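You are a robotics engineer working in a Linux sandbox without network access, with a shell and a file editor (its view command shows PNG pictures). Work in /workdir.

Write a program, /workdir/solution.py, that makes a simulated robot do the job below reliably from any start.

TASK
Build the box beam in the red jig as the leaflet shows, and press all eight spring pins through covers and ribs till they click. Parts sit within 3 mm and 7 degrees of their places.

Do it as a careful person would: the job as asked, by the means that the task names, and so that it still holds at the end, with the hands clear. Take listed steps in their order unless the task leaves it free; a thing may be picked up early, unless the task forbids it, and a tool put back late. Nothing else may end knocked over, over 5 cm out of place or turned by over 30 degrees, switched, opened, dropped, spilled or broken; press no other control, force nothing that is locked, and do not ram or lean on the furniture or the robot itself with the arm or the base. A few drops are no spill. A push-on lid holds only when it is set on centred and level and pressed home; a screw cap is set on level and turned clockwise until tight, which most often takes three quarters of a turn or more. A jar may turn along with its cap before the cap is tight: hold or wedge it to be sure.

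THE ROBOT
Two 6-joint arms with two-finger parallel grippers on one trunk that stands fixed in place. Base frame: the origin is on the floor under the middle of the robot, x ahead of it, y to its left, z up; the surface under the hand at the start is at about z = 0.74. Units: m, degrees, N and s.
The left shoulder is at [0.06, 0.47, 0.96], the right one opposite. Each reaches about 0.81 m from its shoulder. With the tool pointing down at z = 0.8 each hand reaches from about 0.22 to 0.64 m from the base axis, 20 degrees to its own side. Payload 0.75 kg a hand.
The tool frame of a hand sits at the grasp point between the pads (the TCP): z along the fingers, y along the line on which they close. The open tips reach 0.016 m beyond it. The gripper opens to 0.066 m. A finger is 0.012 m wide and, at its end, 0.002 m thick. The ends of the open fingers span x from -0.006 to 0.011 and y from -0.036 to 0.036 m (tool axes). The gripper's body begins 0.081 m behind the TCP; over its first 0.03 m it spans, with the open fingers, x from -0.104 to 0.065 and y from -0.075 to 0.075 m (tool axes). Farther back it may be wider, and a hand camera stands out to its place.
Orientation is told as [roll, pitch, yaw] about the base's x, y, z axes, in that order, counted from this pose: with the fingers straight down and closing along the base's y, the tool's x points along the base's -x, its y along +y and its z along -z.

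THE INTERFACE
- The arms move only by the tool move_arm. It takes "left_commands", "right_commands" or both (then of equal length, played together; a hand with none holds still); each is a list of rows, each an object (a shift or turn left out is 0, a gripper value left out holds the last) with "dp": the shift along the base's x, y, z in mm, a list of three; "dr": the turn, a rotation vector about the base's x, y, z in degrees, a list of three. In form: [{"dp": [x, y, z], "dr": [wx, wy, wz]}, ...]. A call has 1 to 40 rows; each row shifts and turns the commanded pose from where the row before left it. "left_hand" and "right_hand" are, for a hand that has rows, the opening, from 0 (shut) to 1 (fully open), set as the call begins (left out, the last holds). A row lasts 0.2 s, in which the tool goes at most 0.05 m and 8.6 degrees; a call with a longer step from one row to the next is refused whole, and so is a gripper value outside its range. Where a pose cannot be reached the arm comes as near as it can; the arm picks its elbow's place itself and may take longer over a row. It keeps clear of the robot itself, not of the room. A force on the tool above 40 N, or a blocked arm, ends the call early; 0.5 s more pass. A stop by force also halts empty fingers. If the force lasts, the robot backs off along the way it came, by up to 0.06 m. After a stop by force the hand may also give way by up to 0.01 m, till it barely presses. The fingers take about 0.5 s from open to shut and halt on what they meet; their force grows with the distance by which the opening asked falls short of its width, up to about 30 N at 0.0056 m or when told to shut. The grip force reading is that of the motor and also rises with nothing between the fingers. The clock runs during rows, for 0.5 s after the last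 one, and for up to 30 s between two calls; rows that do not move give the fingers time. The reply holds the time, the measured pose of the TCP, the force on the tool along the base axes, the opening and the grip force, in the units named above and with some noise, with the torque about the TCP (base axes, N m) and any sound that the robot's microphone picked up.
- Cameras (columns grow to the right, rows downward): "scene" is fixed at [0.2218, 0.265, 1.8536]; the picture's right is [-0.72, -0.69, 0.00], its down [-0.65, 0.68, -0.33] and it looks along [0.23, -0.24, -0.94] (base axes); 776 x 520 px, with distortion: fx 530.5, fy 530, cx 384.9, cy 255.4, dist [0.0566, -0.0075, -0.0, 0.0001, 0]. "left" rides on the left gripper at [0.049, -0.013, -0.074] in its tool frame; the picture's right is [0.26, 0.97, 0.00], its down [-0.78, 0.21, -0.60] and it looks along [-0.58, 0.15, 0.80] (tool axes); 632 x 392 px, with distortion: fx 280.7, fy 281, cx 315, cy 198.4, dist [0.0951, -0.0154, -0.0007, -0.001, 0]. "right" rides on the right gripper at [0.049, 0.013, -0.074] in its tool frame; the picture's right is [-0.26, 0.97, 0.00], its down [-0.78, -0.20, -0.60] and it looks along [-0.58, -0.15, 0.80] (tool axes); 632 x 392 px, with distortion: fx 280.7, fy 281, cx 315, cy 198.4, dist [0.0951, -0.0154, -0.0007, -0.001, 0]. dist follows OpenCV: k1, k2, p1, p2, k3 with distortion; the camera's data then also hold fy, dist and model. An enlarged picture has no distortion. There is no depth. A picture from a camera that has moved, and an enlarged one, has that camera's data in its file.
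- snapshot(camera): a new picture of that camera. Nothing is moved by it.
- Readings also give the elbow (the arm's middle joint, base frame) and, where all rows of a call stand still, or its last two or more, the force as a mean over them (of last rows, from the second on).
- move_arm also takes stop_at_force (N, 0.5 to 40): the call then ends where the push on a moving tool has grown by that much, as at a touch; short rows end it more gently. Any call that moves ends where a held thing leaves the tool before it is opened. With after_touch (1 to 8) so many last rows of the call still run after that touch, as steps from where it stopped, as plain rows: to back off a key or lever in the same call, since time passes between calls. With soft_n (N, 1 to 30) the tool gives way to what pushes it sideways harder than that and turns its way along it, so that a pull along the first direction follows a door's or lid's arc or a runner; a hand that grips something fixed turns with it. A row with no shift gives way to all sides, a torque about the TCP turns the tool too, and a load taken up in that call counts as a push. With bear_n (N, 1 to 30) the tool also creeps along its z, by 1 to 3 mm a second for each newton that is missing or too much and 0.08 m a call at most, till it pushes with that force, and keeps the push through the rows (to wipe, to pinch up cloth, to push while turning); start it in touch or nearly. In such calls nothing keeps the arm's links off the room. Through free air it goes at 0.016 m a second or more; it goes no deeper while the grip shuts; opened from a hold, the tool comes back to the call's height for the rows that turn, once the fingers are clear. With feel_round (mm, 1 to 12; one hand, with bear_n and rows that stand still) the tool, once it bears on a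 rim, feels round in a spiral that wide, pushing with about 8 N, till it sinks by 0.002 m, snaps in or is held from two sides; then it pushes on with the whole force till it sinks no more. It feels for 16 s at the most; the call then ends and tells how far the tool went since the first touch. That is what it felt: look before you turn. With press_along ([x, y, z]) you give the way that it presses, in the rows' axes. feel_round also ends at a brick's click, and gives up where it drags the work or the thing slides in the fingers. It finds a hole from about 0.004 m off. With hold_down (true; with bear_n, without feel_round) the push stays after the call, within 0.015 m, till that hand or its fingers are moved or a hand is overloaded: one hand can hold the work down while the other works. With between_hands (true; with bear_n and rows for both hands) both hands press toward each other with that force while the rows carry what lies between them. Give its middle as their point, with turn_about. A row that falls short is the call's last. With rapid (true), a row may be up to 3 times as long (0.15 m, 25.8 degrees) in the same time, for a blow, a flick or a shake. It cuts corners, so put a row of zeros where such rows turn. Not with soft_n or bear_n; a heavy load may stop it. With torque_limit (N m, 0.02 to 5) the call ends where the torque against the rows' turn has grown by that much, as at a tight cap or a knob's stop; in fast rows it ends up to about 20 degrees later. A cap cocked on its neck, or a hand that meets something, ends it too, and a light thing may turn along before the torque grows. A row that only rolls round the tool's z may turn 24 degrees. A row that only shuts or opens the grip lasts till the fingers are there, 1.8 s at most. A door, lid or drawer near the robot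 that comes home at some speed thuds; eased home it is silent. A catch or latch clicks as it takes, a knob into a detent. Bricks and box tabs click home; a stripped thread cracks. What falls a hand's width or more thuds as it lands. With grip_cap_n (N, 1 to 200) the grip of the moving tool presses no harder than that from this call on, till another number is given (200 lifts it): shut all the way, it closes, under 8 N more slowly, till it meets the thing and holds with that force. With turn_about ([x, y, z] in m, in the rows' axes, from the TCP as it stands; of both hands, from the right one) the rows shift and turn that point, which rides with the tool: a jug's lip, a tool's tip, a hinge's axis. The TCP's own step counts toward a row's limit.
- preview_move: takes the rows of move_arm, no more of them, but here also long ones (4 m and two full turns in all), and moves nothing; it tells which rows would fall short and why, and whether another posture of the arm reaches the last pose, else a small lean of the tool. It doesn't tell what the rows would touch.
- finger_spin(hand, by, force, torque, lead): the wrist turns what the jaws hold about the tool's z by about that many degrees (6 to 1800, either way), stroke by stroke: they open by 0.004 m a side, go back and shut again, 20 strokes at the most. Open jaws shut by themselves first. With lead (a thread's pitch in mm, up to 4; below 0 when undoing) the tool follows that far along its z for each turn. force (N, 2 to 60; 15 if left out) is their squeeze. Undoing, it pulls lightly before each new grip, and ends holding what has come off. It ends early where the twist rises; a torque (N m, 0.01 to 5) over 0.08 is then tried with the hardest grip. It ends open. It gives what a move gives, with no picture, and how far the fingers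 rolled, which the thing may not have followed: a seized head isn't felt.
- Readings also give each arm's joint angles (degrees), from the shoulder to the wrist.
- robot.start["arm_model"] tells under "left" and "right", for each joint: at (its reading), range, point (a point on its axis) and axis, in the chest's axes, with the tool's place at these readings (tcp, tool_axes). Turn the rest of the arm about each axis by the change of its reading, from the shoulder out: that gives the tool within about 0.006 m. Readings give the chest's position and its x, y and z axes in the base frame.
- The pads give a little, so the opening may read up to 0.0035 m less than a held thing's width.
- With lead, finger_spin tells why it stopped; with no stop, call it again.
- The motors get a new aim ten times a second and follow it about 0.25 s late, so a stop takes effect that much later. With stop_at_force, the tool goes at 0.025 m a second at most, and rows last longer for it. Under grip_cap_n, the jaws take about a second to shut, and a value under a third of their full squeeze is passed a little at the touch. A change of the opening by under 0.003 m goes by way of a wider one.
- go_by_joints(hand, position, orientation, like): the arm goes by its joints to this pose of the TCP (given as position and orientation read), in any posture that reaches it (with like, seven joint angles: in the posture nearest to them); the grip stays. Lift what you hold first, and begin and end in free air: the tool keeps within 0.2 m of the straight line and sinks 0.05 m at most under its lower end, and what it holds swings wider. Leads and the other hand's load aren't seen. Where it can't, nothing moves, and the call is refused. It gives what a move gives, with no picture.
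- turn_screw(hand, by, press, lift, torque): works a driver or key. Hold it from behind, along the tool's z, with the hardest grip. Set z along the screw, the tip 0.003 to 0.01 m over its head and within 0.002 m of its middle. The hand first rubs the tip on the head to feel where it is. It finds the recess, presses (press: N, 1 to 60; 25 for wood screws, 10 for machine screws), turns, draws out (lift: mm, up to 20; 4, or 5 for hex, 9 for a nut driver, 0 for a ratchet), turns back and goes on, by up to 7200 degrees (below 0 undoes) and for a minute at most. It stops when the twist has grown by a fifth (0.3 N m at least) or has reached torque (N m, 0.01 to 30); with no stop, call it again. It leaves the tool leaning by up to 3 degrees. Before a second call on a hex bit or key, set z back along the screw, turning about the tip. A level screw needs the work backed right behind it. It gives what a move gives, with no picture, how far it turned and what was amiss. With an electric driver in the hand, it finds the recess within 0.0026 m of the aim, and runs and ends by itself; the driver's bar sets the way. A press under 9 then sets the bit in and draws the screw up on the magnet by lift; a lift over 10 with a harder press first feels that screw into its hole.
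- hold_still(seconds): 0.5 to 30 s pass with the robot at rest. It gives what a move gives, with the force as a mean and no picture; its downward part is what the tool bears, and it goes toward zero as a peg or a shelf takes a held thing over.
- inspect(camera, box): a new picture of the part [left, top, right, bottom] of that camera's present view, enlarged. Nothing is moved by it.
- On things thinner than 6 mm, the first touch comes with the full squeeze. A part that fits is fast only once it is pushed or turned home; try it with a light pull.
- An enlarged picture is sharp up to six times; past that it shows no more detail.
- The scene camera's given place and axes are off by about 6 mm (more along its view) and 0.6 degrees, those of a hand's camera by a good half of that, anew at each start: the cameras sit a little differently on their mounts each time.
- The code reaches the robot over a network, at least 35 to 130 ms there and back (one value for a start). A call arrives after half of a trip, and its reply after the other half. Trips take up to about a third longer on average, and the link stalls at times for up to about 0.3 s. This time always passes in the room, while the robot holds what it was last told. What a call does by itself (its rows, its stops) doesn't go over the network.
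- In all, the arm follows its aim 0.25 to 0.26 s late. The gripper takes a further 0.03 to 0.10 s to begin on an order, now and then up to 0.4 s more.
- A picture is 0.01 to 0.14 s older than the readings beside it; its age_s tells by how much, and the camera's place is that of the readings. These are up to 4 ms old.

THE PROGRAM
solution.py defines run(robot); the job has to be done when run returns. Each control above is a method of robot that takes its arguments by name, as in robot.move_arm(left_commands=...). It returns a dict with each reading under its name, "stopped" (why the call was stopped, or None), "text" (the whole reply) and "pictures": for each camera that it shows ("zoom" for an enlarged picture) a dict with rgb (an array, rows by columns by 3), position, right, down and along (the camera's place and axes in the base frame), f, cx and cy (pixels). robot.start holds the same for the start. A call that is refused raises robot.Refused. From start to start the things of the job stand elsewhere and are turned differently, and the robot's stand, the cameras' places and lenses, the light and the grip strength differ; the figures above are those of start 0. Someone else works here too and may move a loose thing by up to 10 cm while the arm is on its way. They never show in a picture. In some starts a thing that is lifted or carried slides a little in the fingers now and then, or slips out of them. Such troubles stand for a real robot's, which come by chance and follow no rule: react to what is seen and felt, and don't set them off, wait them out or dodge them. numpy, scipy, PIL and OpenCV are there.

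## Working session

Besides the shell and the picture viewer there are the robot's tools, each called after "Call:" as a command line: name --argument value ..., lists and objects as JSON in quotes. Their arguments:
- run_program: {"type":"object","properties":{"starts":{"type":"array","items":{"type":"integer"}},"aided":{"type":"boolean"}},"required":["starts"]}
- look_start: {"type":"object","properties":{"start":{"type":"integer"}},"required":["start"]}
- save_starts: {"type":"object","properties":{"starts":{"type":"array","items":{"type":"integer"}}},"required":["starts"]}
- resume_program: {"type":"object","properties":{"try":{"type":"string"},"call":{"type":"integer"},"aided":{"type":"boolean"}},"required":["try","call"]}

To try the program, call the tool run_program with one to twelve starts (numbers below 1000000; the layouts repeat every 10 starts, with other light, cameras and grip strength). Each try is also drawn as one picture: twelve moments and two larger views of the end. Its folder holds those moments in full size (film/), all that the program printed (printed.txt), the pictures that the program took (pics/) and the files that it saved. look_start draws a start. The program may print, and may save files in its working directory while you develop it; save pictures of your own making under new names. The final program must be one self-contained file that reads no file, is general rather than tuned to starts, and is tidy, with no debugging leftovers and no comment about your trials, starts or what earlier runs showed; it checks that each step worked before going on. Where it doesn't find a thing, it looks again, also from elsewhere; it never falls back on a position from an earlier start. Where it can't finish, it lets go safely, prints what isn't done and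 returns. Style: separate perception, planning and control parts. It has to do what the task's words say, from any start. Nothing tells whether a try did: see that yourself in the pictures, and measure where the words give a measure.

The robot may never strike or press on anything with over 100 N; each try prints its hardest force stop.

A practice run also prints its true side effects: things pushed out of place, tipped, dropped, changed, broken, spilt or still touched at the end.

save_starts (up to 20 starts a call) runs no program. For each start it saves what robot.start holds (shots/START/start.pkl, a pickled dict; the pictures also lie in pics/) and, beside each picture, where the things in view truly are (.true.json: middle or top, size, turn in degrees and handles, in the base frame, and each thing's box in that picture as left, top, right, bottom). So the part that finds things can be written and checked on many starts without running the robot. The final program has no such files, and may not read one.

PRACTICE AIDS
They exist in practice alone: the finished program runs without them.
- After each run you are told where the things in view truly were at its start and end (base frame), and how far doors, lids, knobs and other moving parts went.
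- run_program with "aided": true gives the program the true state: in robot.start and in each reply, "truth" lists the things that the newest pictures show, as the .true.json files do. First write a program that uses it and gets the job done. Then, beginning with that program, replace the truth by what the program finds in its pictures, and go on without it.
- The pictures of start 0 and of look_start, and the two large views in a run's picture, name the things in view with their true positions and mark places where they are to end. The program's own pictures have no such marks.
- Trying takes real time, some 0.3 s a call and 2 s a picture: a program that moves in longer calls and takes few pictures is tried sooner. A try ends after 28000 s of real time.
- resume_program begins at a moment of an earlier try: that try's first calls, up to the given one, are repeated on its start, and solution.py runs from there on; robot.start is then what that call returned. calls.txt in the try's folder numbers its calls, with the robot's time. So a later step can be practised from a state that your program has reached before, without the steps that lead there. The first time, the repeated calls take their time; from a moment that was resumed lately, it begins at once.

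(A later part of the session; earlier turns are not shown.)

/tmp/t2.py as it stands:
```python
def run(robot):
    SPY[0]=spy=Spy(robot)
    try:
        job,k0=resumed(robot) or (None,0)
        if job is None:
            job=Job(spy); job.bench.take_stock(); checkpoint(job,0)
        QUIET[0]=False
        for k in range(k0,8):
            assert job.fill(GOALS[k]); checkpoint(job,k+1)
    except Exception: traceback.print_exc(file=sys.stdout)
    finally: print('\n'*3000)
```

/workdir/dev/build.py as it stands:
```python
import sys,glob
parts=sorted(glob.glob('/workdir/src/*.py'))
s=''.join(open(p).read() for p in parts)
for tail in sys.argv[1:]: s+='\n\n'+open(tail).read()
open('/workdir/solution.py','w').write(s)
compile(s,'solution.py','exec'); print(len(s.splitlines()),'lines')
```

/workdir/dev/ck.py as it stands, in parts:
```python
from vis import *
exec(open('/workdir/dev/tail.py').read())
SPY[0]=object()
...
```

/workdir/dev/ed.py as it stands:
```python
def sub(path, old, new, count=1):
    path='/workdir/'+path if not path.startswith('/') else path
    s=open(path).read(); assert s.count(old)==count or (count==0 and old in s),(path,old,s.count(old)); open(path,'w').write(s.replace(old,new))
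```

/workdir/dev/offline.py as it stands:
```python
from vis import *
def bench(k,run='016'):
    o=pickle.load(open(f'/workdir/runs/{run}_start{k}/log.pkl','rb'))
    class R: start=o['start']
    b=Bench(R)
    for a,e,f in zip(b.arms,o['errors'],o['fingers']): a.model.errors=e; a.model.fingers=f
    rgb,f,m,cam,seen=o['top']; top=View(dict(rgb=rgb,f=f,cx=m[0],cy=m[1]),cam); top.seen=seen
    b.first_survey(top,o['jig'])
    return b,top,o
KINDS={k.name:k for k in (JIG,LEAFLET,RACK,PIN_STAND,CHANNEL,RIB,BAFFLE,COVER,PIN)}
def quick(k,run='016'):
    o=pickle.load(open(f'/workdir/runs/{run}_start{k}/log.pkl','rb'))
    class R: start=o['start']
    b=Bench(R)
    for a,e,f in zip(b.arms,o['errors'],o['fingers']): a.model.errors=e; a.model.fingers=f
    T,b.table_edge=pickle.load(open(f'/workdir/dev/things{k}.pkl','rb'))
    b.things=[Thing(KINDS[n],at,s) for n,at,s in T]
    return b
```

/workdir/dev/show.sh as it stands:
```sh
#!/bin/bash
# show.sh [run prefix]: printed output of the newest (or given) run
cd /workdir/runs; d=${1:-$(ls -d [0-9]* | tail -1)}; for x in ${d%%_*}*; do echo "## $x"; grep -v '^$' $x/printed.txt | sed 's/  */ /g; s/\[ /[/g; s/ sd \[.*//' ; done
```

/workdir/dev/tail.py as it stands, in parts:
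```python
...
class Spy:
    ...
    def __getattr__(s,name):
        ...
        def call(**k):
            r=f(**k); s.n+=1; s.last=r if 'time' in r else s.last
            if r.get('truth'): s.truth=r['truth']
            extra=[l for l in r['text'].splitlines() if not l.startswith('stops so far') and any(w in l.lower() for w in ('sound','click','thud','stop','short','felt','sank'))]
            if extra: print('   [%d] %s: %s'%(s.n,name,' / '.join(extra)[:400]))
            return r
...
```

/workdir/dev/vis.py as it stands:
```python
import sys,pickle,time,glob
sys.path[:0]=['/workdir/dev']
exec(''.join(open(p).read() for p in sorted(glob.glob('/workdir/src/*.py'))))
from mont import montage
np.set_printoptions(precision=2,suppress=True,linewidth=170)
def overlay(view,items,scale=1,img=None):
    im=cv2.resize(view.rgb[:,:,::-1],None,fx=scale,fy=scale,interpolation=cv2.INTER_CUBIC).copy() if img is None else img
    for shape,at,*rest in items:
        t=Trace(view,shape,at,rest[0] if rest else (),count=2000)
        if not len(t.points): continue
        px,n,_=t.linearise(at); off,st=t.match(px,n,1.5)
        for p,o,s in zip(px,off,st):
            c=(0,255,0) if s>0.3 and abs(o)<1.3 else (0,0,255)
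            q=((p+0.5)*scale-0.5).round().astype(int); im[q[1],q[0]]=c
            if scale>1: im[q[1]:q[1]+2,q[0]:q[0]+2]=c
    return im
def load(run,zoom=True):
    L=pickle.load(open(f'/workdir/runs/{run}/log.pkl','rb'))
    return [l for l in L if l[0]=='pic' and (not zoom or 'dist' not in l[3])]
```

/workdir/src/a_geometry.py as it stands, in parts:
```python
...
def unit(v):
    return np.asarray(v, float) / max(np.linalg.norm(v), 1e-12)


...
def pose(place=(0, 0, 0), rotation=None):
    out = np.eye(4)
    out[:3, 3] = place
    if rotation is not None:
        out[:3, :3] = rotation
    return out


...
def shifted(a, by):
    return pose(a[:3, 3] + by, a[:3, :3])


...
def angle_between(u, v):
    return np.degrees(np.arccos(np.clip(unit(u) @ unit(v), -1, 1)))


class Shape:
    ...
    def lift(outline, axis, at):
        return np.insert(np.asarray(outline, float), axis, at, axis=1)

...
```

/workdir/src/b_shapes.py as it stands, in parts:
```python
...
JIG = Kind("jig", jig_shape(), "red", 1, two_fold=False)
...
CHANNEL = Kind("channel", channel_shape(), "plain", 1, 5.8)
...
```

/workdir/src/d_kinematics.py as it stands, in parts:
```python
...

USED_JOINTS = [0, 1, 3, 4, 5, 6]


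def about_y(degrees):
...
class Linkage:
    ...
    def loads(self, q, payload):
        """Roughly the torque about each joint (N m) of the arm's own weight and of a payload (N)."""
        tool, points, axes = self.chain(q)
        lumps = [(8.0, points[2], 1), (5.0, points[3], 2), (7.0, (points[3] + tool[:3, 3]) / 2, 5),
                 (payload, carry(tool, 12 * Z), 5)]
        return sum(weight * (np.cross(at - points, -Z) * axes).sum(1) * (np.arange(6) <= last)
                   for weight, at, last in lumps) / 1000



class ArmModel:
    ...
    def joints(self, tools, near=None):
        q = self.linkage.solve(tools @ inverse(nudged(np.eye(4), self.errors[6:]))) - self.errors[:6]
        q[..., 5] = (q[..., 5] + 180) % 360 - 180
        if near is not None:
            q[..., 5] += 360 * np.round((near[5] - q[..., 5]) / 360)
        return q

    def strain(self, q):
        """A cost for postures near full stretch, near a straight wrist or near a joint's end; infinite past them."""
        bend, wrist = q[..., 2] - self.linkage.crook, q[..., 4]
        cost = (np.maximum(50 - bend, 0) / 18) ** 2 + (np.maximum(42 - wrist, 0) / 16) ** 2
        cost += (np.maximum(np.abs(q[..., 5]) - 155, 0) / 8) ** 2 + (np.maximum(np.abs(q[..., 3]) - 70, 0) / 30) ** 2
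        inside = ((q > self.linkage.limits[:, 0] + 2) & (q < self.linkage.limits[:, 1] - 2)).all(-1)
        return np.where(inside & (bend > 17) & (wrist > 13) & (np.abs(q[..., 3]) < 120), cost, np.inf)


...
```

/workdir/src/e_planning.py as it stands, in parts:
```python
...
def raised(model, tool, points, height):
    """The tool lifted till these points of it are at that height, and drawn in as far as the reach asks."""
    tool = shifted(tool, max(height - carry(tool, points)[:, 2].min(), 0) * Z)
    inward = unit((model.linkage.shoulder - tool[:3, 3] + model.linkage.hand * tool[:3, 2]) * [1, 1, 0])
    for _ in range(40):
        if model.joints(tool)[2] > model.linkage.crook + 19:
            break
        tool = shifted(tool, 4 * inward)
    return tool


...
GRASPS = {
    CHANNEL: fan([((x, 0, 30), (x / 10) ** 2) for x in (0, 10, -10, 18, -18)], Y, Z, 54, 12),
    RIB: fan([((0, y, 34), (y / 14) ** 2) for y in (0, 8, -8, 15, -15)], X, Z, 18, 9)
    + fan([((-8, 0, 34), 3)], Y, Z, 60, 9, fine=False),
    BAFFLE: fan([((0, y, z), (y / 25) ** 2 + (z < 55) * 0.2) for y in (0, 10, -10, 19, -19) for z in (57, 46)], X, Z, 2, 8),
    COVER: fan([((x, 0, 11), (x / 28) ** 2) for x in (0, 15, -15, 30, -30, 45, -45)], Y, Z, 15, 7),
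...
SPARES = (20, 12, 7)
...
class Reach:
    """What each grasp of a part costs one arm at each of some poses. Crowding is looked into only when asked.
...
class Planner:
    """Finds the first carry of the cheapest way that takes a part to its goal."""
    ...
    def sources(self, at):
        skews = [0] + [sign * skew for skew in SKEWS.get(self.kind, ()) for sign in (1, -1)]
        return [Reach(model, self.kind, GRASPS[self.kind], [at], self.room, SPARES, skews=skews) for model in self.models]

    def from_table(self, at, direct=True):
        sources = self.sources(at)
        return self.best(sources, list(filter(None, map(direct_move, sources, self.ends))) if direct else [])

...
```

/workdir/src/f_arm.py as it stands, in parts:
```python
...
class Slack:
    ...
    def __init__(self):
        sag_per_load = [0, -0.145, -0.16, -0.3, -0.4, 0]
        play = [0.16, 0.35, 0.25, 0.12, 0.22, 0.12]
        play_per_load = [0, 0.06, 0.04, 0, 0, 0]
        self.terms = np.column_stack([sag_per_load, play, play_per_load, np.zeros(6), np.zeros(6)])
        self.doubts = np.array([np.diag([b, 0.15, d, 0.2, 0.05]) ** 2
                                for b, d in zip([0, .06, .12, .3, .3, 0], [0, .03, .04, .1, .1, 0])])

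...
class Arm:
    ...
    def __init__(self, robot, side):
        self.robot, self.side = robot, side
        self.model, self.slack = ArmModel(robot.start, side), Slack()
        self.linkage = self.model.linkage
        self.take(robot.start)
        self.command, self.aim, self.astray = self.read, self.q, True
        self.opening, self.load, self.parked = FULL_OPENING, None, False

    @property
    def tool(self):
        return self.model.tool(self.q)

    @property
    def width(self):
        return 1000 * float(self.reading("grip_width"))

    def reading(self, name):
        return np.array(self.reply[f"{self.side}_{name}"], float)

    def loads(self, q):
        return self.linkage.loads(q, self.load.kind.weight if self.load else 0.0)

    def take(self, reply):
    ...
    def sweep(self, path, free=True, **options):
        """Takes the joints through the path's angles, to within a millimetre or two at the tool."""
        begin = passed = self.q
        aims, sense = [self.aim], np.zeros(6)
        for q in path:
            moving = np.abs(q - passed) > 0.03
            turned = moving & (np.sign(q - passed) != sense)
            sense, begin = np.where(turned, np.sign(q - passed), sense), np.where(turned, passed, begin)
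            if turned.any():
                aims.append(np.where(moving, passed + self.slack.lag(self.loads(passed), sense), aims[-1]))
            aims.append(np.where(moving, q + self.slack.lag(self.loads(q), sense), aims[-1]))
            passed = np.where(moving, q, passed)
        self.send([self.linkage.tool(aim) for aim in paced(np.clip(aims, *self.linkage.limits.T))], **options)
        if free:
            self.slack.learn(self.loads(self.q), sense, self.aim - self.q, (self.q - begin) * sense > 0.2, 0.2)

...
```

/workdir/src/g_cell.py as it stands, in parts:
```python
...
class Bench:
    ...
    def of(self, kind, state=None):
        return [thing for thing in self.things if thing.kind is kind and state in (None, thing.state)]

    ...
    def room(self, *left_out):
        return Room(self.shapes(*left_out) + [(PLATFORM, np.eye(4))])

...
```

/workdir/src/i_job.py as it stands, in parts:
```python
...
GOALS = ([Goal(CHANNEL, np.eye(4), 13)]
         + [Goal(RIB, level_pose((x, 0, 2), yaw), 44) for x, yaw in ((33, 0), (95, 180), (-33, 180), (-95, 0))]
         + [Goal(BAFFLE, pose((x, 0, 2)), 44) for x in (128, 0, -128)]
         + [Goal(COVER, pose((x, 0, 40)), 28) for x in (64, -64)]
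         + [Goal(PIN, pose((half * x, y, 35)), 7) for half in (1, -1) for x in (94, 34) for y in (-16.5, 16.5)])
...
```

```bash
cd /workdir
python3 - <<'EOF'
import sys; sys.path.insert(0,'/workdir/dev')
from ed import sub
sub('src/d_kinematics.py','lumps = [(8.0, points[2], 1), (5.0, points[3], 2), (7.0, (points[3] + tool[:3, 3]) / 2, 5),','lumps = [(5.1, points[2], 1), (3.2, points[3], 2), (4.5, (points[3] + tool[:3, 3]) / 2, 5),')
sub('src/d_kinematics.py','USED_JOINTS = [0, 1, 3, 4, 5, 6]\n','USED_JOINTS = [0, 1, 3, 4, 5, 6]\nSHOULDER_STRENGTH = 8.6  # N m: against more than this a shoulder may hold and sink, but not rise\n')
sub('src/d_kinematics.py','''        return sum(weight * (np.cross(at - points, -Z) * axes).sum(1) * (np.arange(6) <= last)
                   for weight, at, last in lumps) / 1000


''','''        return sum(weight * (np.cross(at - points, -Z) * axes).sum(1) * (np.arange(6) <= last)
                   for weight, at, last in lumps) / 1000

''')
sub('src/d_kinematics.py','''    def strain(self, q):''','''    def outward(self, tool):
        return unit((tool[:3, 3] - self.linkage.hand * tool[:3, 2] - self.linkage.shoulder) * [1, 1, 0])

    def spare_shoulder(self, start, path, payload):
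        """The path, bent outward wherever an overloaded shoulder would have to rise: there the elbow does the lifting."""
        spared = [start]
        for q in path:
            tool = self.tool(q)
            if self.linkage.loads(spared[-1], payload)[1] > SHOULDER_STRENGTH:
                while q[1] < spared[-1][1] - 0.1 and q[2] > self.linkage.crook + 15:
                    tool = shifted(tool, 0.5 * self.outward(tool))
                    q = self.joints(tool, q)
            spared.append(q)
        return spared[1:]

    def strain(self, q):''')
sub('src/f_arm.py','''        sag_per_load = [0, -0.145, -0.16, -0.3, -0.4, 0]
        play = [0.16, 0.35, 0.25, 0.12, 0.22, 0.12]
        play_per_load = [0, 0.06, 0.04, 0, 0, 0]''','''        sag_per_load = [0, -0.217, -0.25, -0.4, -0.45, 0]
        play = [0.16, 0.35, 0.25, 0.12, 0.22, 0.12]
        play_per_load = [0, 0.095, 0.06, 0, 0, 0]''')
sub('src/f_arm.py','for b, d in zip([0, .06, .12, .3, .3, 0], [0, .03, .04, .1, .1, 0])])','for b, d in zip([0, .04, .08, .3, .3, 0], [0, .03, .05, .1, .1, 0])])')
sub('src/f_arm.py','''    def loads(self, q):
        return self.linkage.loads(q, self.load.kind.weight if self.load else 0.0)
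''','''    @property
    def payload(self):
        return self.load.kind.weight if self.load else 0.0

    def loads(self, q):
        return self.linkage.loads(q, self.payload)
''')
sub('src/f_arm.py','''        for q in path:
            moving =''','''        for q in self.model.spare_shoulder(self.q, path, self.payload):
            moving =''')
sub('src/e_planning.py','''    inward = unit((model.linkage.shoulder - tool[:3, 3] + model.linkage.hand * tool[:3, 2]) * [1, 1, 0])
''','''    inward = -model.outward(tool)
''')
sub('src/e_planning.py','''        return [Reach(model, self.kind, GRASPS[self.kind], [at], self.room, SPARES, skews=skews) for model in self.models]
''','''        sources = [Reach(model, self.kind, GRASPS[self.kind], [at], self.room, SPARES, skews=skews) for model in self.models]
        for source in sources * (self.kind is CHANNEL):
            loads = [source.model.linkage.loads(q, self.kind.weight)[1] for q in source.model.joints(source.tools[0])]
            source.cost += (np.maximum(np.array(loads) + 0.8 - SHOULDER_STRENGTH, 0) / 0.4) ** 2
        return sources
''')
EOF
cat > /tmp/q2.py <<'EOF'
import sys; sys.path.insert(0,'/workdir/dev')
from offline import *
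for k in range(10):
    b=quick(k); th=b.of(CHANNEL)[0]; C=b.of(JIG)[0].at@pose((0,0,10))
    m=Planner([a.model for a in b.arms],GOALS[0],C,b.room(th),b.table_edge).from_table(th.at)
    a=b.arms[m.side=='right']; t0,t1=th.at@m.approach,m.destination@m.grasp.tool
    q0,q1=a.model.joints(t0),a.model.joints(t1)
    print(k,m.side,m.final,'cost %.1f'%m.cost,'tilt %.0f'%angle_between(t0[:3,2],-Z),m.grasp.point,'load %.1f %.1f'%(a.linkage.loads(q0,5.8)[1],a.linkage.loads(q1,5.8)[1]),'shoulder %.1f %.1f'%(q0[1],q1[1]),'bend %.0f %.0f'%(q0[2]-a.linkage.crook,q1[2]-a.linkage.crook))
EOF
python3 /tmp/q2.py
```

```text
0 left True cost 0.4 tilt 37 [ 0.  0. 30.] load 8.0 9.2 shoulder 41.6 55.8 bend 82 50
1 left True cost 0.4 tilt 37 [ 0.  0. 30.] load 7.6 9.5 shoulder 38.0 57.8 bend 90 46
2 left True cost 1.6 tilt 37 [ 0.  0. 30.] load 7.5 10.1 shoulder 35.9 64.2 bend 94 32
3 left True cost 1.0 tilt 37 [ 0.  0. 30.] load 7.0 9.6 shoulder 32.5 57.0 bend 100 47
4 right True cost 0.4 tilt 25 [ 0.  0. 30.] load 7.9 9.4 shoulder 39.0 55.6 bend 82 46
5 left True cost 2.2 tilt 37 [ 0.  0. 30.] load 8.3 9.1 shoulder 43.1 52.6 bend 79 57
6 left True cost 0.2 tilt 37 [ 0.  0. 30.] load 7.7 9.3 shoulder 38.2 54.7 bend 87 51
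7 right True cost 1.0 tilt 32 [ 0.  0. 30.] load 7.9 9.5 shoulder 38.4 58.6 bend 85 42
8 left True cost 6.9 tilt 42 [18.  0. 30.] load 8.5 9.9 shoulder 49.2 64.3 bend 68 34
9 left True cost 7.6 tilt 42 [18.  0. 30.] load 8.5 9.9 shoulder 46.3 64.8 bend 75 34
```

```bash
cd /workdir && python3 - <<'EOF'
import sys; sys.path.insert(0,'/workdir/dev')
from ed import sub
sub('src/e_planning.py','(np.maximum(np.array(loads) + 0.8 - SHOULDER_STRENGTH, 0) / 0.4) ** 2','(np.maximum(np.array(loads) + 0.6 - SHOULDER_STRENGTH, 0) / 0.6) ** 2')
sub('dev/tail.py',"extra=[l for l in r['text'].splitlines() if not l.startswith('stops so far') and","extra=[l for l in r['text'].splitlines() if 'stops so far' not in l and")
EOF
python3 /tmp/q2.py | tail -2; cp /tmp/t2.py dev/t2.py; python3 dev/build.py dev/tail.py dev/t2.py
```

```text
8 left True cost 4.6 tilt 42 [18.  0. 30.] load 8.5 9.9 shoulder 49.2 64.3 bend 68 34
9 left True cost 5.0 tilt 42 [18.  0. 30.] load 8.5 9.9 shoulder 46.3 64.8 bend 75 34
2058 lines
```

Call:
run_program --starts '[1,8]' --aided true

```text
start 1: the program ran to its end; ended at 722 s after 374 calls; force stops 0; side effects: beam baffle is still touched; picture: runs/029_start1/film.png
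truly, at the start (base frame, m): notched channel middle [0.409, 0.086, 0.763], turned 93.0 degrees; flanged rib middle [0.609, 0.102, 0.759], turned -9.0 degrees; flanged rib middle [0.663, 0.263, 0.759], turned -86.0 degrees; flanged rib middle [0.638, 0.185, 0.759], turned -18.0 degrees; flanged rib middle [0.389, 0.315, 0.759], turned -66.0 degrees; baffle plate middle [0.545, 0.33, 0.779], turned -90.0 degrees; baffle plate middle [0.545, 0.29, 0.779], turned -90.0 degrees; baffle plate middle [0.545, 0.25, 0.779], turned -90.0 degrees; hat cover middle [0.674, -0.314, 0.748], turned 42.0 degrees; hat cover middle [0.626, -0.079, 0.748], turned 102.0 degrees; spring pin middle [0.398, -0.255, 0.746], turned -31.0 degrees; spring pin middle [0.325, -0.301, 0.746], turned 120.0 degrees; spring pin middle [0.523, -0.183, 0.746], turned -101.0 degrees; spring pin middle [0.277, -0.172, 0.746], turned 118.0 degrees; spring pin middle [0.321, -0.018, 0.746], turned 91.0 degrees; spring pin middle [0.436, -0.108, 0.746], turned 10.0 degrees
truly, at the end (base frame, m): notched channel middle [0.505, 0.01, 0.773], turned 90.0 degrees; flanged rib middle [0.505, -0.085, 0.771], turned 90.0 degrees; flanged rib middle [0.505, 0.105, 0.771], turned -89.0 degrees; flanged rib middle [0.505, -0.022, 0.771], turned -90.0 degrees; flanged rib middle [0.505, 0.044, 0.771], turned 90.0 degrees; baffle plate middle [0.517, -0.123, 0.84], turned 90.0 degrees; baffle plate middle [0.505, 0.011, 0.785], turned -90.0 degrees; baffle plate middle [0.504, 0.138, 0.785], turned -89.0 degrees; hat cover middle [0.674, -0.314, 0.748], turned 42.0 degrees; hat cover middle [0.626, -0.079, 0.748], turned 102.0 degrees; spring pin middle [0.398, -0.255, 0.746], turned -31.0 degrees; spring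 pin middle [0.325, -0.301, 0.746], turned 120.0 degrees; spring pin middle [0.277, -0.172, 0.746], turned 118.0 degrees; spring pin middle [0.321, -0.018, 0.746], turned 91.0 degrees; spring pin middle [0.436, -0.108, 0.746], turned 10.0 degrees; spring pin middle [0.322, -0.109, 0.746], turned -178.0 degrees

start 8: the program ran to its end; ended at 198 s after 78 calls; force stops 4, the hardest at 40 N; side effects: beam channel is still touched; picture: runs/029_start8/film.png
truly, at the start (base frame, m): notched channel middle [0.386, 0.0, 0.763], turned -112.0 degrees; flanged rib middle [0.437, 0.316, 0.759], turned 82.0 degrees; flanged rib middle [0.655, 0.202, 0.759], turned -165.0 degrees; flanged rib middle [0.595, 0.433, 0.759], turned -33.0 degrees; flanged rib middle [0.424, 0.249, 0.759], turned 12.0 degrees; baffle plate middle [0.595, 0.33, 0.779], turned -90.0 degrees; baffle plate middle [0.595, 0.29, 0.779], turned -90.0 degrees; baffle plate middle [0.595, 0.25, 0.779], turned -90.0 degrees; hat cover middle [0.34, -0.399, 0.748], turned -93.0 degrees; hat cover middle [0.443, -0.237, 0.748], turned 2.0 degrees; spring pin middle [0.642, -0.052, 0.746], turned -118.0 degrees; spring pin middle [0.516, -0.159, 0.755], turned -3.0 degrees; spring pin middle [0.656, -0.125, 0.746], turned 134.0 degrees; spring pin middle [0.334, -0.28, 0.746], turned -144.0 degrees; spring pin middle [0.496, 0.074, 0.755], turned -82.0 degrees; spring pin middle [0.593, -0.422, 0.746], turned 92.0 degrees
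truly, at the end (base frame, m): notched channel middle [0.555, 0.045, 0.875], turned -89.0 degrees; flanged rib middle [0.437, 0.316, 0.759], turned 82.0 degrees; flanged rib middle [0.595, 0.433, 0.759], turned -33.0 degrees; flanged rib middle [0.424, 0.249, 0.759], turned 12.0 degrees; baffle plate middle [0.595, 0.33, 0.779], turned -90.0 degrees; baffle plate middle [0.595, 0.25, 0.779], turned -90.0 degrees; hat cover middle [0.34, -0.399, 0.748], turned -93.0 degrees; hat cover middle [0.443, -0.237, 0.748], turned 2.0 degrees; spring pin middle [0.642, -0.052, 0.746], turned -118.0 degrees; spring pin middle [0.516, -0.159, 0.755], turned -3.0 degrees; spring pin middle [0.656, -0.125, 0.746], turned 134.0 degrees; spring pin middle [0.334, -0.28, 0.746], turned -144.0 degrees; spring pin middle [0.496, 0.074, 0.755], turned -82.0 degrees; spring pin middle [0.593, -0.422, 0.746], turned 92.0 degrees; spring pin middle [0.439, -0.354, 0.746], turned -174.0 degrees; spring pin middle [0.645, -0.298, 0.746], turned -141.0 degrees
```

```bash
cd /workdir && dev/show.sh | grep -v 'glide\|check_hold\|recognise\| grip ' | cut -c1-160
```

```text
## 029_start1
=== checkpoint call 49 (goal 0) t=136 cpu=9
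PICK channel [411. 82. 763.] by left t37H o66.0 w54 sk0 cost 0.4 final True
 [54] step h4.0 off [0.19 0.31 4.35] rot [-0.1 0. -0.3] F [-5.6 4.4 5.1]
 [55] step h0.0 off [0.57 1.37 -1.01] rot [-0.4 -0.6 0.1] F [2.6 -0.6 3.8]
BUILD IN channel [0. 0. 0.] by left t38H bend 48
 [60] seen_place beam sup 0.80/0.80 n 50 d [0.42 0. 0.11 0.01 -0. -0.03]
 [62] step h20.0 off [0.61 -0.07 21.88] rot [0.3 0.5 -0.3] F [-15. 11.5 -1.3]
 [63] step h16.0 off [0.67 0.01 16.53] rot [0.2 0.2 0.1] F [1.2 -0.2 0. ]
 [64] seen_place beam sup 0.73/0.54 n 31 d [0.29 0.13 -0.14 0.01 -0.01 -0.01]
 [65] step h8.0 off [0.07 -0.86 8.28] rot [0.4 0.7 0.1] F [-13.5 11.1 0. ]
 [66] step h0.0 off [0.67 -0.71 0.71] rot [0.1 0.3 -0.1] F [0.7 -0.8 -0.1]
 [69] seen_place beam sup 0.73/0.58 n 334 d [0.03 -0.09 0.29 0.15 0.03 -0.02]
 [69] check_set CHANNEL sup 0.77/0.59 n 622 d [0.05 0.23 -0.64 -0.17 -0.07 -0.14]
=== checkpoint call 69 (goal 1) t=177 cpu=10
PICK rib [388. 312. 759.] by left t32L o38 w18 sk0 cost 0.0 final True
 [74] step h4.0 off [-0.78 0.22 3.69] rot [-0.1 0. 0. ] F [0.9 0.2 3.4]
 [75] step h0.0 off [-1.63 0.23 -0.02] rot [0. 0.4 0. ] F [-8. 2.9 4.2]
BUILD IN rib [33. 0. 2.] by left t32L bend 51
 [81] seen_place beam sup 0.57/0.51 n 267 d [0.07 -0.93 -0.03 -0.12 -0.08 -0.06]
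 [83] step h51.0 off [0.19 1.08 50.06] rot [0.5 0.3 0.2] F [-9.6 12.7 1.6]
 [84] step h47.0 off [-0.8 0.08 47.15] rot [0.5 0.5 0.4] F [-9. 11.7 1.4]
 [85] seen_place beam sup 0.51/0.38 n 331 d [0.25 -1.03 0.17 -0.06 -0.08 -0.03]
 [86] step h36.0 off [-0.34 0.39 33.93] rot [0.5 0.6 0.3] F [-9.2 12.7 1.4]
 [87] step h19.0 off [0.47 -0.35 19.82] rot [0.2 0.3 0.6] F [0.2 -1. 2.4]
 [88] step h8.0 off [0.4 0.62 6.22] rot [0.4 0.3 0.7] F [-0.8 1.4 2.7]
 [89] step h0.0 off [0.36 0.84 -0.58] rot [0.7 0.4 0.6] F [-10.1 14. 1.9]
 [92] seen_place beam sup 0.56/0.51 n 336 d [-0.25 -0.67 0.14 -0.09 -0.1 0.02]
 [92] check_set RIB sup 0.57/0.49 n 124 d [-0.54 0.62 -0.16 0.46 -0.2 0.03]
=== checkpoint call 92 (goal 2) t=222 cpu=13
PICK rib [664. 262. 759.] by left t25L o38 w18 sk0 cost 0.7 final True
 [96] step h4.0 off [-0.88 -0.26 3.95] rot [0.4 0.5 0.2] F [-16.6 7.2 2.7]
 [97] step h0.0 off [0.15 -0.86 0.25] rot [0.4 0.5 0.2] F [-17.6 6.5 3.5]
BUILD IN rib [95. 0. 2.] by left t24L bend 59
 [102] seen_place beam sup 0.53/0.46 n 180 d [0.54 -0.92 0.25 -0.07 -0.07 0. ]
 [104] step h51.0 off [-0.07 0.55 51.26] rot [0.3 0.2 0.2] F [-10.1 10.8 0.8]
 [105] step h47.0 off [0.39 0.03 47.46] rot [0.4 0.3 0.3] F [-9.5 10.1 1.6]
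 [106] seen_place beam sup 0.60/0.51 n 251 d [0.38 -0.92 0.17 -0.17 -0.13 0.01]
 [107] step h36.0 off [0.88 -0.76 36.54] rot [-0. 0.1 0.3] F [1.4 -0.9 4.2]
 [108] step h19.0 off [0.49 -0.26 17.82] rot [0.1 0. 0.6] F [2.3 -1.5 4. ]
 [109] step h8.0 off [0.12 0.68 8. ] rot [0.1 -0.2 0.6] F [1.6 -0.8 3.5]
 [110] step h0.0 off [-0.13 0.92 -0.28] rot [0.4 0.1 0.6] F [-9.2 9.8 2.8]
 [113] seen_place beam sup 0.60/0.57 n 276 d [-0.19 -0.67 0.08 -0.15 -0.15 0.03]
 [113] check_set RIB sup 0.61/0.58 n 152 d [-0.2 0.02 -0.43 -0.21 -0.19 0.44]
=== checkpoint call 113 (goal 3) t=254 cpu=14
PICK rib [639. 183. 759.] by left t25L o66.0 w60 sk0 cost 1.6 final False
 [117] step h4.0 off [0.33 -0.14 4.33] rot [0.4 0.3 -0.2] F [-15.6 8.3 3. ]
 [118] step h0.0 off [0.34 0.1 0.17] rot [0.3 0.1 -0.2] F [-1.3 -0.4 4. ]
SET DOWN [305. 66. 740.] t24L
 [125] step h3.0 off [-0.2 -0.95 3.3 ] rot [0. 0. -0.5] F [0.4 -1.6 3.6]
 [126] step h-1.0 off [0.54 0.28 -0.49] rot [0.1 0. -0.5] F [-0.4 -2.4 3.8]
PICK rib [306. 66. 759.] by right t32L o38 w18 sk0 cost 0.1 final True
 [135] step h4.0 off [0.19 -0.06 4.37] rot [-0.3 0.1 0.2] F [-6.8 -10.2 3.7]
 [136] step h0.0 off [0.45 -0.32 0.67] rot [-0.5 0.2 0.3] F [-7.1 -9.4 3. ]
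BUILD IN rib [-33. 0. 2.] by right t32L bend 46
 [141] seen_place beam sup 0.52/0.48 n 249 d [-0.53 -1.36 -0.74 -0.13 0.05 0.07]
 [143] step h51.0 off [0.74 -0.59 51.5 ] rot [-0.4 0.2 -0.2] F [-10.5 -14.1 0.2]
 [144] step h47.0 off [0.78 0.7 48.37] rot [-0.1 0.1 -0.2] F [2.8 4.5 2.8]
 [146] step h51.0 off [0.02 0.45 52.56] rot [-0.3 0.2 0.2] F [-10.9 -13.5 0.5]
 [147] step h47.0 off [-0.36 0.86 48.31] rot [0.1 0.1 0.3] F [1.2 1.3 3.1]
 [148] seen_place beam sup 0.49/0.42 n 319 d [-0.05 -0.96 0.09 -0.06 0.06 0.02]
 [149] step h36.0 off [0.72 0.08 36.04] rot [-0.1 -0.5 0.5] F [1.1 2.8 3.3]
 [150] step h19.0 off [0.58 -0.62 19.49] rot [-0.1 -0.6 0.3] F [1.9 1.2 4.4]
 [151] step h8.0 off [0.37 0.82 9.22] rot [0.2 -0.7 0.3] F [2.7 1.6 4.4]
 [152] step h0.0 off [0.31 1.13 0.35] rot [0.3 -0.8 0.7] F [1.9 3.7 4. ]
 [155] seen_place beam sup 0.51/0.41 n 374 d [-0.42 -0.87 -0.05 -0.11 0.08 0.02]
 [155] check_set RIB sup 0.58/0.55 n 127 d [-0.58 0.52 0.15 0.18 -0.14 0.38]
=== checkpoint call 155 (goal 4) t=340 cpu=18
PICK rib [611. 100. 759.] by left t32H o66.0 w60 sk0 cost 1.5 final False
 [162] step h4.0 off [-0.98 0.01 2.48] rot [0.1 0.2 0.2] F [-12.4 11.4 4. ]
 [163] step h0.0 off [-0.7 -0.17 -0.33] rot [0.2 0.3 0.1] F [-11.4 9.7 4.2]
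SET DOWN [305. 66. 740.] t31H
 [171] step h3.0 off [-1.5 1.56 2.57] rot [0.7 0.3 0.1] F [-6.7 8.7 2.8]
 [172] step h-1.0 off [-0.51 -0.26 -1.14] rot [0.7 0.2 0.2] F [-7.5 8. 3.3]
PICK rib [305. 66. 759.] by right t25L o38 w18 sk0 cost 0.0 final True
 [181] step h4.0 off [-0.52 -0.06 4.11] rot [-0.4 0.1 0.3] F [-7.2 -12.2 2.9]
 [182] step h0.0 off [1.13 0.37 0.09] rot [-0.5 0. 0.4] F [-6.5 -10.9 1.9]
BUILD IN rib [-95. 0. 2.] by right t24L bend 58
 [187] seen_place beam sup 0.50/0.42 n 183 d [-0.77 -0.72 -0.2 -0.04 -0.05 0.07]
 [189] step h51.0 off [0. 0.24 51.81] rot [-0.3 0.4 -0.2] F [-11.3 -10.8 0.3]
 [190] step h47.0 off [0.49 1.19 47.5 ] rot [-0. 0.2 -0.4] F [0. -0.3 3.9]
 [192] step h51.0 off [0.13 -1.29 50.46] rot [-0.2 -0. -0. ] F [-9.7 -11.1 0.7]
 [193] step h47.0 off [-0.85 -0.51 47.63] rot [-0.5 0.2 -0.1] F [-9.4 -10.5 0.8]
 [194] seen_place beam sup 0.55/0.43 n 253 d [-0.45 -0.85 -0.26 -0.1 0.02 0.14]
 [195] step h36.0 off [0.82 0.45 36.1 ] rot [0.5 -0.2 0.3] F [0.6 0.6 2.6]
 [196] step h19.0 off [0.01 0.2 18.51] rot [0.5 -0. 0.2] F [-0.4 -0.9 3.5]
 [197] step h8.0 off [-0.27 1. 8.31] rot [0.8 -0.1 0.4] F [2. 3. 4.5]
 [198] step h0.0 off [-0.14 0.57 0. ] rot [0.2 0.3 0.3] F [-8. -7.1 3. ]
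 [201] seen_place beam sup 0.54/0.42 n 300 d [-0.68 -0.96 -0.36 -0.08 0.04 0.11]
 [201] check_set RIB sup 0.53/0.49 n 150 d [-0.28 -0.17 0.21 -0.36 0.12 -0.23]
=== checkpoint call 201 (goal 5) t=444 cpu=21
PICK baffle [546. 248. 779.] by left t15L o22 w2 sk0 cost 0.0 final True
 [207] step h4.0 off [-0.72 0.92 2.78] rot [0.3 0.3 0.5] F [-1.5 2. 3.5]
 [208] step h0.0 off [-0.77 -0.58 -0.71] rot [0.3 0.5 0.4] F [-10.8 6.1 1.4]
BUILD IN baffle [128. 0. 2.] by left t14L bend 61
 [213] seen_place beam sup 0.55/0.44 n 215 d [0.35 -0.77 0.22 -0.02 -0.11 0.08]
 [215] step h51.0 off [-0.35 0.65 49.56] rot [0.2 0.3 0.3] F [-1.6 0.5 3.1]
 [216] step h47.0 off [-0.19 0.26 47.55] rot [0.4 0.4 0.3] F [-11.1 10.1 0.1]
 [217] seen_place beam sup 0.55/0.48 n 259 d [0.22 -0.56 0.22 -0.01 -0.09 0.1 ]
 [218] step h36.0 off [0.45 -0.11 35. ] rot [0.2 0.2 0.4] F [1.6 -0.5 3.1]
 [219] step h19.0 off [0.07 -0.16 18.52] rot [0.3 0.2 0.5] F [0.9 -0.3 3.8]
 [220] step h8.0 off [0.58 0.14 7.99] rot [0.4 0.2 0.4] F [1.7 -0.1 3.3]
 [221] step h0.0 off [-0.05 0.3 -0.07] rot [0.3 0.2 0.6] F [1.4 -0.9 3.4]
 [224] seen_place beam sup 0.56/0.43 n 268 d [0.25 -0.59 0.13 0.03 -0.11 0.06]
 [224] check_set BAFFLE sup 0.58/0.46 n 142 d [-0.33 0.03 -0.23 -0.02 -0.6 0.57]
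=== checkpoint call 224 (goal 6) t=487 cpu=22
PICK baffle [545. 288. 779.] by left t25H o22 w2 sk0 cost 1.7 final True
 [228] step h4.0 off [0.18 0.34 3.88] rot [0.1 0.4 0.3] F [-8.1 5.6 3.1]
 [229] step h0.0 off [1.06 0.1 0.36] rot [0.2 0.5 0.4] F [-7.9 4.4 4. ]
BUILD IN baffle [0. 0. 2.] by left t25H bend 36
 [234] seen_place beam sup 0.69/0.65 n 571 d [-0.63 0.63 -0.64 0.04 -0.21 0.09]
 [236] step h51.0 off [0.08 0.8 51.28] rot [0.4 0.2 0.4] F [-11.7 17.6 -0.7]
 [237] step h47.0 off [-0.13 0.72 47.01] rot [0.6 0.4 0.4] F [-10.5 16.8 -0.2]
 [238] seen_place beam sup 0.65/0.57 n 649 d [-0.37 0.59 -0.28 0.06 -0.3 0.11]
 [239] step h36.0 off [0.57 -1.01 36.99] rot [0.1 0.1 0.2] F [0. -1.2 3.4]
 [240] step h19.0 off [0.64 0.86 16.71] rot [0.1 -0.1 0.7] F [0.4 1.6 2.6]
 [241] step h8.0 off [0.57 0.14 9.24] rot [0.5 0. 0.6] F [-11.3 17.4 0.9]
 [242] step h0.0 off [0.89 0.15 1.13] rot [0.5 0.1 0.5] F [-11. 17.4 1.4]
 [245] seen_place beam sup 0.69/0.63 n 638 d [-0.9 0.49 -0.34 0.08 -0.26 0.1 ]
 [245] check_set BAFFLE sup 0.71/0.59 n 121 d [0.13 0.24 -0.09 0.15 0.16 0.39]
=== checkpoint call 245 (goal 7) t=522 cpu=23
PICK baffle [545. 328. 780.] by left t25H o22 w2 sk0 cost 1.3 final False
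 [249] step h4.0 off [0.67 -0.86 4.07] rot [0.1 -0.1 0.5] F [1. -0.5 4.3]
 [250] step h0.0 off [-0.28 -0.61 -0.72] rot [0.2 -0.1 0.2] F [1.5 -1.4 4. ]
HAND OVER [330. -60. 890.] t25H t52H
 [259] hand_over BAFFLE sup 0.66/0.44 n 160 d [0.15 -1. 0.5 0.23 0.2 -0.22]
BUILD IN baffle [-128. 0. 2.] by right t53H bend 87
 [270] seen_place beam sup 0.51/0.49 n 157 d [-0.63 0.29 0.52 0.05 -0.04 0.1 ]
 [272] step h51.0 off [0.07 -0.51 52. ] rot [-0.3 0.6 -0.4] F [-6.1 -8.9 1.6]
 [273] step h47.0 off [0.16 -0.51 46.57] rot [-0.4 0.8 -0.6] F [-5.6 -6.2 3.2]
 [274] seen_place beam sup 0.60/0.37 n 130 d [-0.34 0.26 0.41 -0.01 -0.14 0.03]
 [275] step h36.0 off [2.07 -0.16 36.31] rot [0.1 0.3 -0.1] F [0.8 2. 3.3]
 [276] step h19.0 off [2.97 1.52 27.48] rot [0.3 -0.5 -0. ] F [-4.6 -3. 12.1]
the baffle is held up, 27 mm short
BUILD IN baffle [-128. 0. 2.] by right t52H bend 87
 [280] seen_place beam sup 0.54/0.49 n 124 d [-0.09 0.27 0.56 0.04 -0.04 0.09]
 [282] step h51.0 off [-0.34 -0.16 51.28] rot [-0.4 0.1 -0.1] F [-4.8 -8.1 0.8]
 [283] step h47.0 off [0.32 -0.54 47.43] rot [-0.5 0.2 -0.1] F [-5.2 -6.3 3.3]
 [284] seen_place beam sup 0.56/0.35 n 131 d [0.02 0.05 0.27 -0.02 -0.07 0.03]
 [285] step h36.0 off [2.07 -0.48 36.87] rot [0.2 -0.2 -0.1] F [0.4 1.4 3.1]
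 [286] step h19.0 off [2.54 1.8 27.28] rot [0.4 -1.1 0.1] F [-4.9 -2.4 11.9]
the baffle is held up, 27 mm short
BUILD IN baffle [-128. 0. 2.] by right t52H bend 86
 [290] seen_place beam sup 0.55/0.50 n 126 d [-0.12 0.26 0.74 0.05 -0.05 0.1 ]
 [292] step h51.0 off [0.32 -0.03 51.73] rot [-0.5 0.5 0. ] F [-4.8 -8.2 1.6]
 [293] step h47.0 off [0.64 0.8 47.29] rot [-0.1 0.2 -0.2] F [0.4 0. 3.1]
 [295] step h51.0 off [0.35 -0.03 51.25] rot [0.3 -0.2 0.3] F [0.2 1.8 3.7]
 [296] step h47.0 off [-0.52 -0.69 46.65] rot [-0.3 0.2 0.4] F [-5.8 -7.1 2.7]
 [297] seen_place beam sup 0.53/0.35 n 144 d [0.13 0.07 0.17 -0.04 -0.09 0.02]
 [298] step h36.0 off [1.15 -0.43 36.59] rot [0.4 -0.2 0.4] F [-0.3 1.3 3.8]
 [299] step h19.0 off [2.79 1.35 27.48] rot [0.6 -1. 0.4] F [-3.9 -2.8 12. ]
the baffle is held up, 27 mm short
BUILD IN baffle [-128. 0. 2.] by right t52H bend 86
 [303] seen_place beam sup 0.52/0.50 n 134 d [-0.31 0.25 0.49 0.03 -0.02 0.11]
 [305] step h51.0 off [-0.15 -1.11 50.59] rot [-0.6 0.5 0.1] F [-5.1 -8.2 2. ]
 [306] step h47.0 off [0.1 -0.42 46.7 ] rot [-0.6 0.6 -0. ] F [-5.3 -7.9 3.4]
 [307] seen_place beam sup 0.60/0.36 n 134 d [0.01 0.04 0.15 -0.05 -0.05 0.07]
 [308] step h36.0 off [2.35 -0.53 36.95] rot [-0. 0.1 -0.1] F [0.9 0.6 3. ]
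 [309] step h19.0 off [2.59 1.66 27.64] rot [0.2 -0.7 0.2] F [-4.6 -2.6 12.2]
the baffle is held up, 28 mm short
BUILD IN baffle [-128. 0. 2.] by right t52H bend 86
 [313] seen_place beam sup 0.55/0.50 n 128 d [-0.03 0.16 0.68 0.03 -0.04 0.1 ]
 [315] step h51.0 off [-0.44 -0.35 51.16] rot [-0.5 0.4 0.1] F [-5.8 -7.5 2.5]
 [316] step h47.0 off [-0.41 -0.43 46.95] rot [-0.7 0.5 -0. ] F [-6.3 -6.6 3.2]
 [317] seen_place beam sup 0.59/0.37 n 133 d [-0.06 0.13 0.34 -0.03 -0.06 0.05]
 [318] step h36.0 off [2.91 2.38 42.83] rot [0.1 -0.6 0.2] F [-1.4 -0.8 8. ]
the baffle is held up, 43 mm short
BUILD IN baffle [-128. 0. 2.] by right t52H bend 86
 [322] seen_place beam sup 0.53/0.50 n 132 d [-0.19 0.02 0.56 0.05 -0.08 0.08]
 [324] step h51.0 off [-0.36 -1.01 50.7 ] rot [-0.2 0.3 -0.1] F [-5.5 -7.2 1.9]
 [325] step h47.0 off [0.29 0.26 46.62] rot [-0.3 0.5 -0.1] F [-5.6 -8.1 2.7]
 [326] seen_place beam sup 0.58/0.36 n 131 d [-0.12 -0.01 0.26 -0.03 -0.06 0.05]
 [327] step h36.0 off [2.71 2.76 42.45] rot [0.3 -0.6 0.3] F [-0.4 2. 7.4]
the baffle is held up, 42 mm short
BUILD IN baffle [-128. 0. 2.] by right t52H bend 86
 [331] seen_place beam sup 0.56/0.50 n 133 d [-0.34 0.15 0.53 0.03 -0.05 0.1 ]
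 [333] step h51.0 off [0.03 0.07 50.97] rot [-0.4 0.4 0.1] F [-4.3 -7.4 2.1]
 [334] step h47.0 off [1.28 0.67 48.07] rot [0.1 -0. -0.1] F [1.8 1.1 4.6]
 [336] step h51.0 off [0.3 0.12 50.91] rot [-0.1 -0.1 0.1] F [-0.5 1.2 3.4]
 [337] step h47.0 off [-0.22 -0.28 46.35] rot [0. -0. -0.2] F [0.6 1.1 3.6]
 [338] seen_place beam sup 0.53/0.33 n 136 d [0. 0.09 0.02 -0.07 -0.1 0.02]
 [339] step h36.0 off [-1.18 -0.48 35.4 ] rot [0. -0. 0.2] F [-0.5 1.8 3.6]
 [340] step h19.0 off [-1.45 2.5 26.01] rot [-0.1 -0.1 0.4] F [-12.8 -10.7 12.3]
the baffle is held up, 26 mm short
BUILD IN baffle [-128. 0. 2.] by right t52H bend 86
 [344] seen_place beam sup 0.53/0.49 n 130 d [-0.18 0.19 0.73 0.05 -0.04 0.09]
 [346] step h51.0 off [-0.38 -0.71 51.2 ] rot [-0.5 0.4 0.1] F [-5.6 -7.8 2.2]
 [347] step h47.0 off [-0.38 -0.18 46.78] rot [-0.5 0.6 -0.1] F [-5.3 -7.5 2.7]
 [348] seen_place beam sup 0.59/0.37 n 134 d [-0.05 0.05 0.29 -0.02 -0.06 0.06]
 [349] step h36.0 off [2.13 3.39 43.02] rot [0.3 -0.5 0.4] F [-1.5 0.9 8.6]
the baffle is held up, 43 mm short
BUILD IN baffle [-128. 0. 2.] by right t52H bend 86
 [353] seen_place beam sup 0.55/0.51 n 132 d [-0.12 0.2 0.65 0.03 -0.04 0.11]
 [355] step h51.0 off [-0.42 -0.84 51.05] rot [-0.5 0.3 -0.1] F [-5.5 -9.1 2.6]
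 [356] step h47.0 off [-0.15 0.75 46.53] rot [-0.6 0.5 -0.2] F [-5.7 -6.7 2.6]
 [357] seen_place beam sup 0.60/0.37 n 130 d [0.15 0.1 0.52 -0.03 -0.07 0.06]
 [358] step h36.0 off [2.72 3.45 42.86] rot [0. -0.6 0.3] F [-1.7 0.7 7.3]
the baffle is held up, 43 mm short
BUILD IN baffle [-128. 0. 2.] by right t52H bend 86
 [362] seen_place beam sup 0.56/0.50 n 124 d [-0.2 0.12 0.67 0.04 -0.04 0.09]
 [364] step h51.0 off [-0.4 -0.33 50.87] rot [-0.5 0.3 -0.1] F [-6.1 -6.8 2. ]
 [365] step h47.0 off [0.62 1.42 48.01] rot [-0.1 -0. 0. ] F [0.8 1.2 2.2]
 [367] step h51.0 off [-0.23 -0.54 49.66] rot [-0.3 0.4 -0. ] F [-5. -7.4 3. ]
 [368] step h47.0 off [-0.02 -0.63 47.41] rot [-0.4 0.5 -0.2] F [-4.6 -6.8 2.6]
 [369] seen_place beam sup 0.58/0.36 n 132 d [0.18 0.31 0.34 -0.02 -0.06 0.04]
 [370] step h36.0 off [-4.01 2.51 35.55] rot [-0.1 3.9 0.4] F [-8. -7.7 4.7]
 [371] step h19.0 off [-4.39 3.8 18.84] rot [0.1 4. 1. ] F [-8.4 -5.5 4.6]
 [372] step h8.0 off [-1.79 6.55 16.83] rot [0.9 2.6 1.6] F [-11.7 -2.6 15.5]
the baffle is held up, 17 mm short
Traceback (most recent call last):
 File "solution.py", line 2056, in run
 assert job.fill(GOALS[k]); checkpoint(job,k+1)
 ~~~~~~~~^^^^^^^^^^
AssertionError
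## 029_start8
=== checkpoint call 45 (goal 0) t=141 cpu=9
PICK channel [387. -1. 762.] by left t42H o66.0 w54 sk0 cost 4.7 final True
 [50] step h4.0 off [0.74 1.88 3.84] rot [0.1 0.2 -0.4] F [-8.8 8.3 4.9]
 [51] step h0.0 off [1.85 0.23 2. ] rot [-0.3 -0.2 -0.3] F [-2.8 3.2 3.8]
BUILD IN channel [0. 0. 0.] by left t42H bend 35
 [56] seen_place beam sup 0.80/0.59 n 50 d [-0.19 -0.05 -0.07 0. 0. -0.03]
 [58] step h20.0 off [-1.47 0.55 19. ] rot [0.2 0.5 0. ] F [-21.8 11.6 -0.9]
 [59] step h16.0 off [0.07 0.16 16.83] rot [0.1 0.5 0.1] F [-20.6 11.9 -1.3]
 [60] seen_place beam sup 0.77/0.61 n 40 d [-0.36 0.09 0.12 0.01 0.01 -0.04]
 [61] step h8.0 off [0.27 -1.95 8.48] rot [0.2 0.5 -0.1] F [-21.8 12.9 2. ]
 [62] step h0.0 off [0.08 -3. 8.26] rot [-1. 0.5 -0.3] F [0.6 3.7 8.8]
the channel is held up, 8 mm short
BUILD IN channel [0. 0. 0.] by left t43H bend 35
 [65] move_arm: stopped in row 19 (left hand): the force on the tool passed its limit at 40 N (the readings are from after the stop); the commanded pose is now 
the left arm's move ended early: stopped in row 19 (left hand): the force on the tool passed its limit at 40 N (the readings are from after the stop); the comma
BUILD IN channel [0. 0. 0.] by left t43H bend 35
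 [69] move_arm: stopped in row 15 (left hand): the force on the tool passed its limit at 40 N (the readings are from after the stop); the commanded pose is now 
the left arm's move ended early: stopped in row 15 (left hand): the force on the tool passed its limit at 40 N (the readings are from after the stop); the comma
BUILD IN channel [0. 0. 0.] by left t43H bend 35
 [73] move_arm: stopped in row 4 (left hand): the force on the tool passed its limit at 40 N (the readings are from after the stop); the commanded pose is now t
the left arm's move ended early: stopped in row 4 (left hand): the force on the tool passed its limit at 40 N (the readings are from after the stop); the comman
BUILD IN channel [0. 0. 0.] by left t43H bend 35
 [77] move_arm: stopped in row 5 (left hand): the force on the tool passed its limit at 40 N (the readings are from after the stop); the commanded pose is now t
the left arm's move ended early: stopped in row 5 (left hand): the force on the tool passed its limit at 40 N (the readings are from after the stop); the comman
 [78] move_arm: left hand out of reach, approached as far as the arm can: row 1 (row 1: the arm is stretched; short by 0.021 m and 0.0 degrees)
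Traceback (most recent call last):
 File "solution.py", line 1964, in fill
 if self.advance(goal):
 ~~~~~~~~~~~~^^^^^^
 File "solution.py", line 1947, in advance
 return hands.build_in(arm, goal, move.destination)
 ~~~~~~~~~~~~~~^^^^^^^^^^^^^^^^^^^^^^^^^^^^^
 File "solution.py", line 2030, in g
 print(say(s,*a,**k)); return f(s,*a,**k)
 ~^^^^^^^^^^
 File "solution.py", line 1886, in build_in
 arm.travel(stand_off(arm.model, above, arm.carried(), bench.room(), 25), bench.room())
 ~~~~~~~~~~^^^^^^^^^^^^^^^^^^^^^^^^^^^^^^^^^^^^^^^^^^^^^^^^^^^^^^^^^^^^^^^^^^^^^^^^^^^^
 File "solution.py", line 1489, in travel
 self.sweep(plan_path(self.model, self.q, goal, self.carried(opening), room), opening=opening)
 ~~~~~~~~~~^^^^^^^^^^^^^^^^^^^^^^^^^^^^^^^^^^^^^^^^^^^^^^^^^^^^^^^^^^^^^^^^^^^^^^^^^^^^^^^^^^^
 File "solution.py", line 1543, in sweep
 self.send([self.linkage.tool(aim) for aim in paced(np.clip(aims, *self.linkage.limits.T))], **options)
 ~~~~~~~~~^^^^^^^^^^^^^^^^^^^^^^^^^^^^^^^^^^^^^^^^^^^^^^^^^^^^^^^^^^^^^^^^^^^^^^^^^^^^^^^^^^^^^^^^^^^^^
 File "solution.py", line 1474, in send
 raise Setback(f"the {self.side} arm's move ended early: {trouble}")
<run_path>.Setback: the left arm's move ended early: stopped in row 5 (left hand): the force on the tool passed its limit at 40 N (the readings are from after t
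During handling of the above exception, another exception occurred:
Traceback (most recent call last):
 File "solution.py", line 2056, in run
 assert job.fill(GOALS[k]); checkpoint(job,k+1)
 ~~~~~~~~^^^^^^^^^^
 File "solution.py", line 1968, in fill
 self.recover()
 ~~~~~~~~~~~~^^
 File "solution.py", line 1957, in recover
 self.hands.back_off(arm)
 ~~~~~~~~~~~~~~~~~~~^^^^^
 File "solution.py", line 1817, in back_off
 arm.send([shifted(arm.command, 45 * Z)])
 ~~~~~~~~^^^^^^^^^^^^^^^^^^^^^^^^^^^^^^^^
 File "solution.py", line 1474, in send
 raise Setback(f"the {self.side} arm's move ended early: {trouble}")
<run_path>.Setback: the left arm's move ended early: out of reach
```

```bash
cd /workdir && ls runs/029_start1/film | head -20; ls runs/029_start1/v2[5-8]*.jpg; cat dev/mont.py | head -30
```

```text
00_0s.png
01_42s.png
02_76s.png
03_108s.png
04_148s.png
05_187s.png
06_248s.png
07_310s.png
08_388s.png
09_479s.png
10_605s.png
11_722s.png
runs/029_start1/v253.jpg
runs/029_start1/v255.jpg
runs/029_start1/v259.jpg
runs/029_start1/v267.jpg
runs/029_start1/v270.jpg
runs/029_start1/v274.jpg
runs/029_start1/v278.jpg
runs/029_start1/v280.jpg
runs/029_start1/v284.jpg
runs/029_start1/v288.jpg
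import sys,cv2,numpy as np,os
def montage(ims,cols,out='/tmp/m.png',size=None,labels=None):
    size=size or (ims[0].shape[1],ims[0].shape[0])
    ims=[cv2.resize(i,size,interpolation=cv2.INTER_AREA) if (i.shape[1],i.shape[0])!=size else i.copy() for i in ims]
    if labels:
        for i,l in zip(ims,labels): cv2.putText(i,str(l),(4,14),0,0.45,(0,255,255),1,cv2.LINE_AA)
    while len(ims)%cols: ims.append(np.zeros_like(ims[0]))
    cv2.imwrite(out,np.vstack([np.hstack(ims[i:i+cols]) for i in range(0,len(ims),cols)]))
if __name__=='__main__':
    cols=int(sys.argv[1]); out=sys.argv[2]; fs=sys.argv[3:]
    montage([cv2.imread(f) for f in fs],cols,out,labels=[os.path.basename(f) for f in fs])
```

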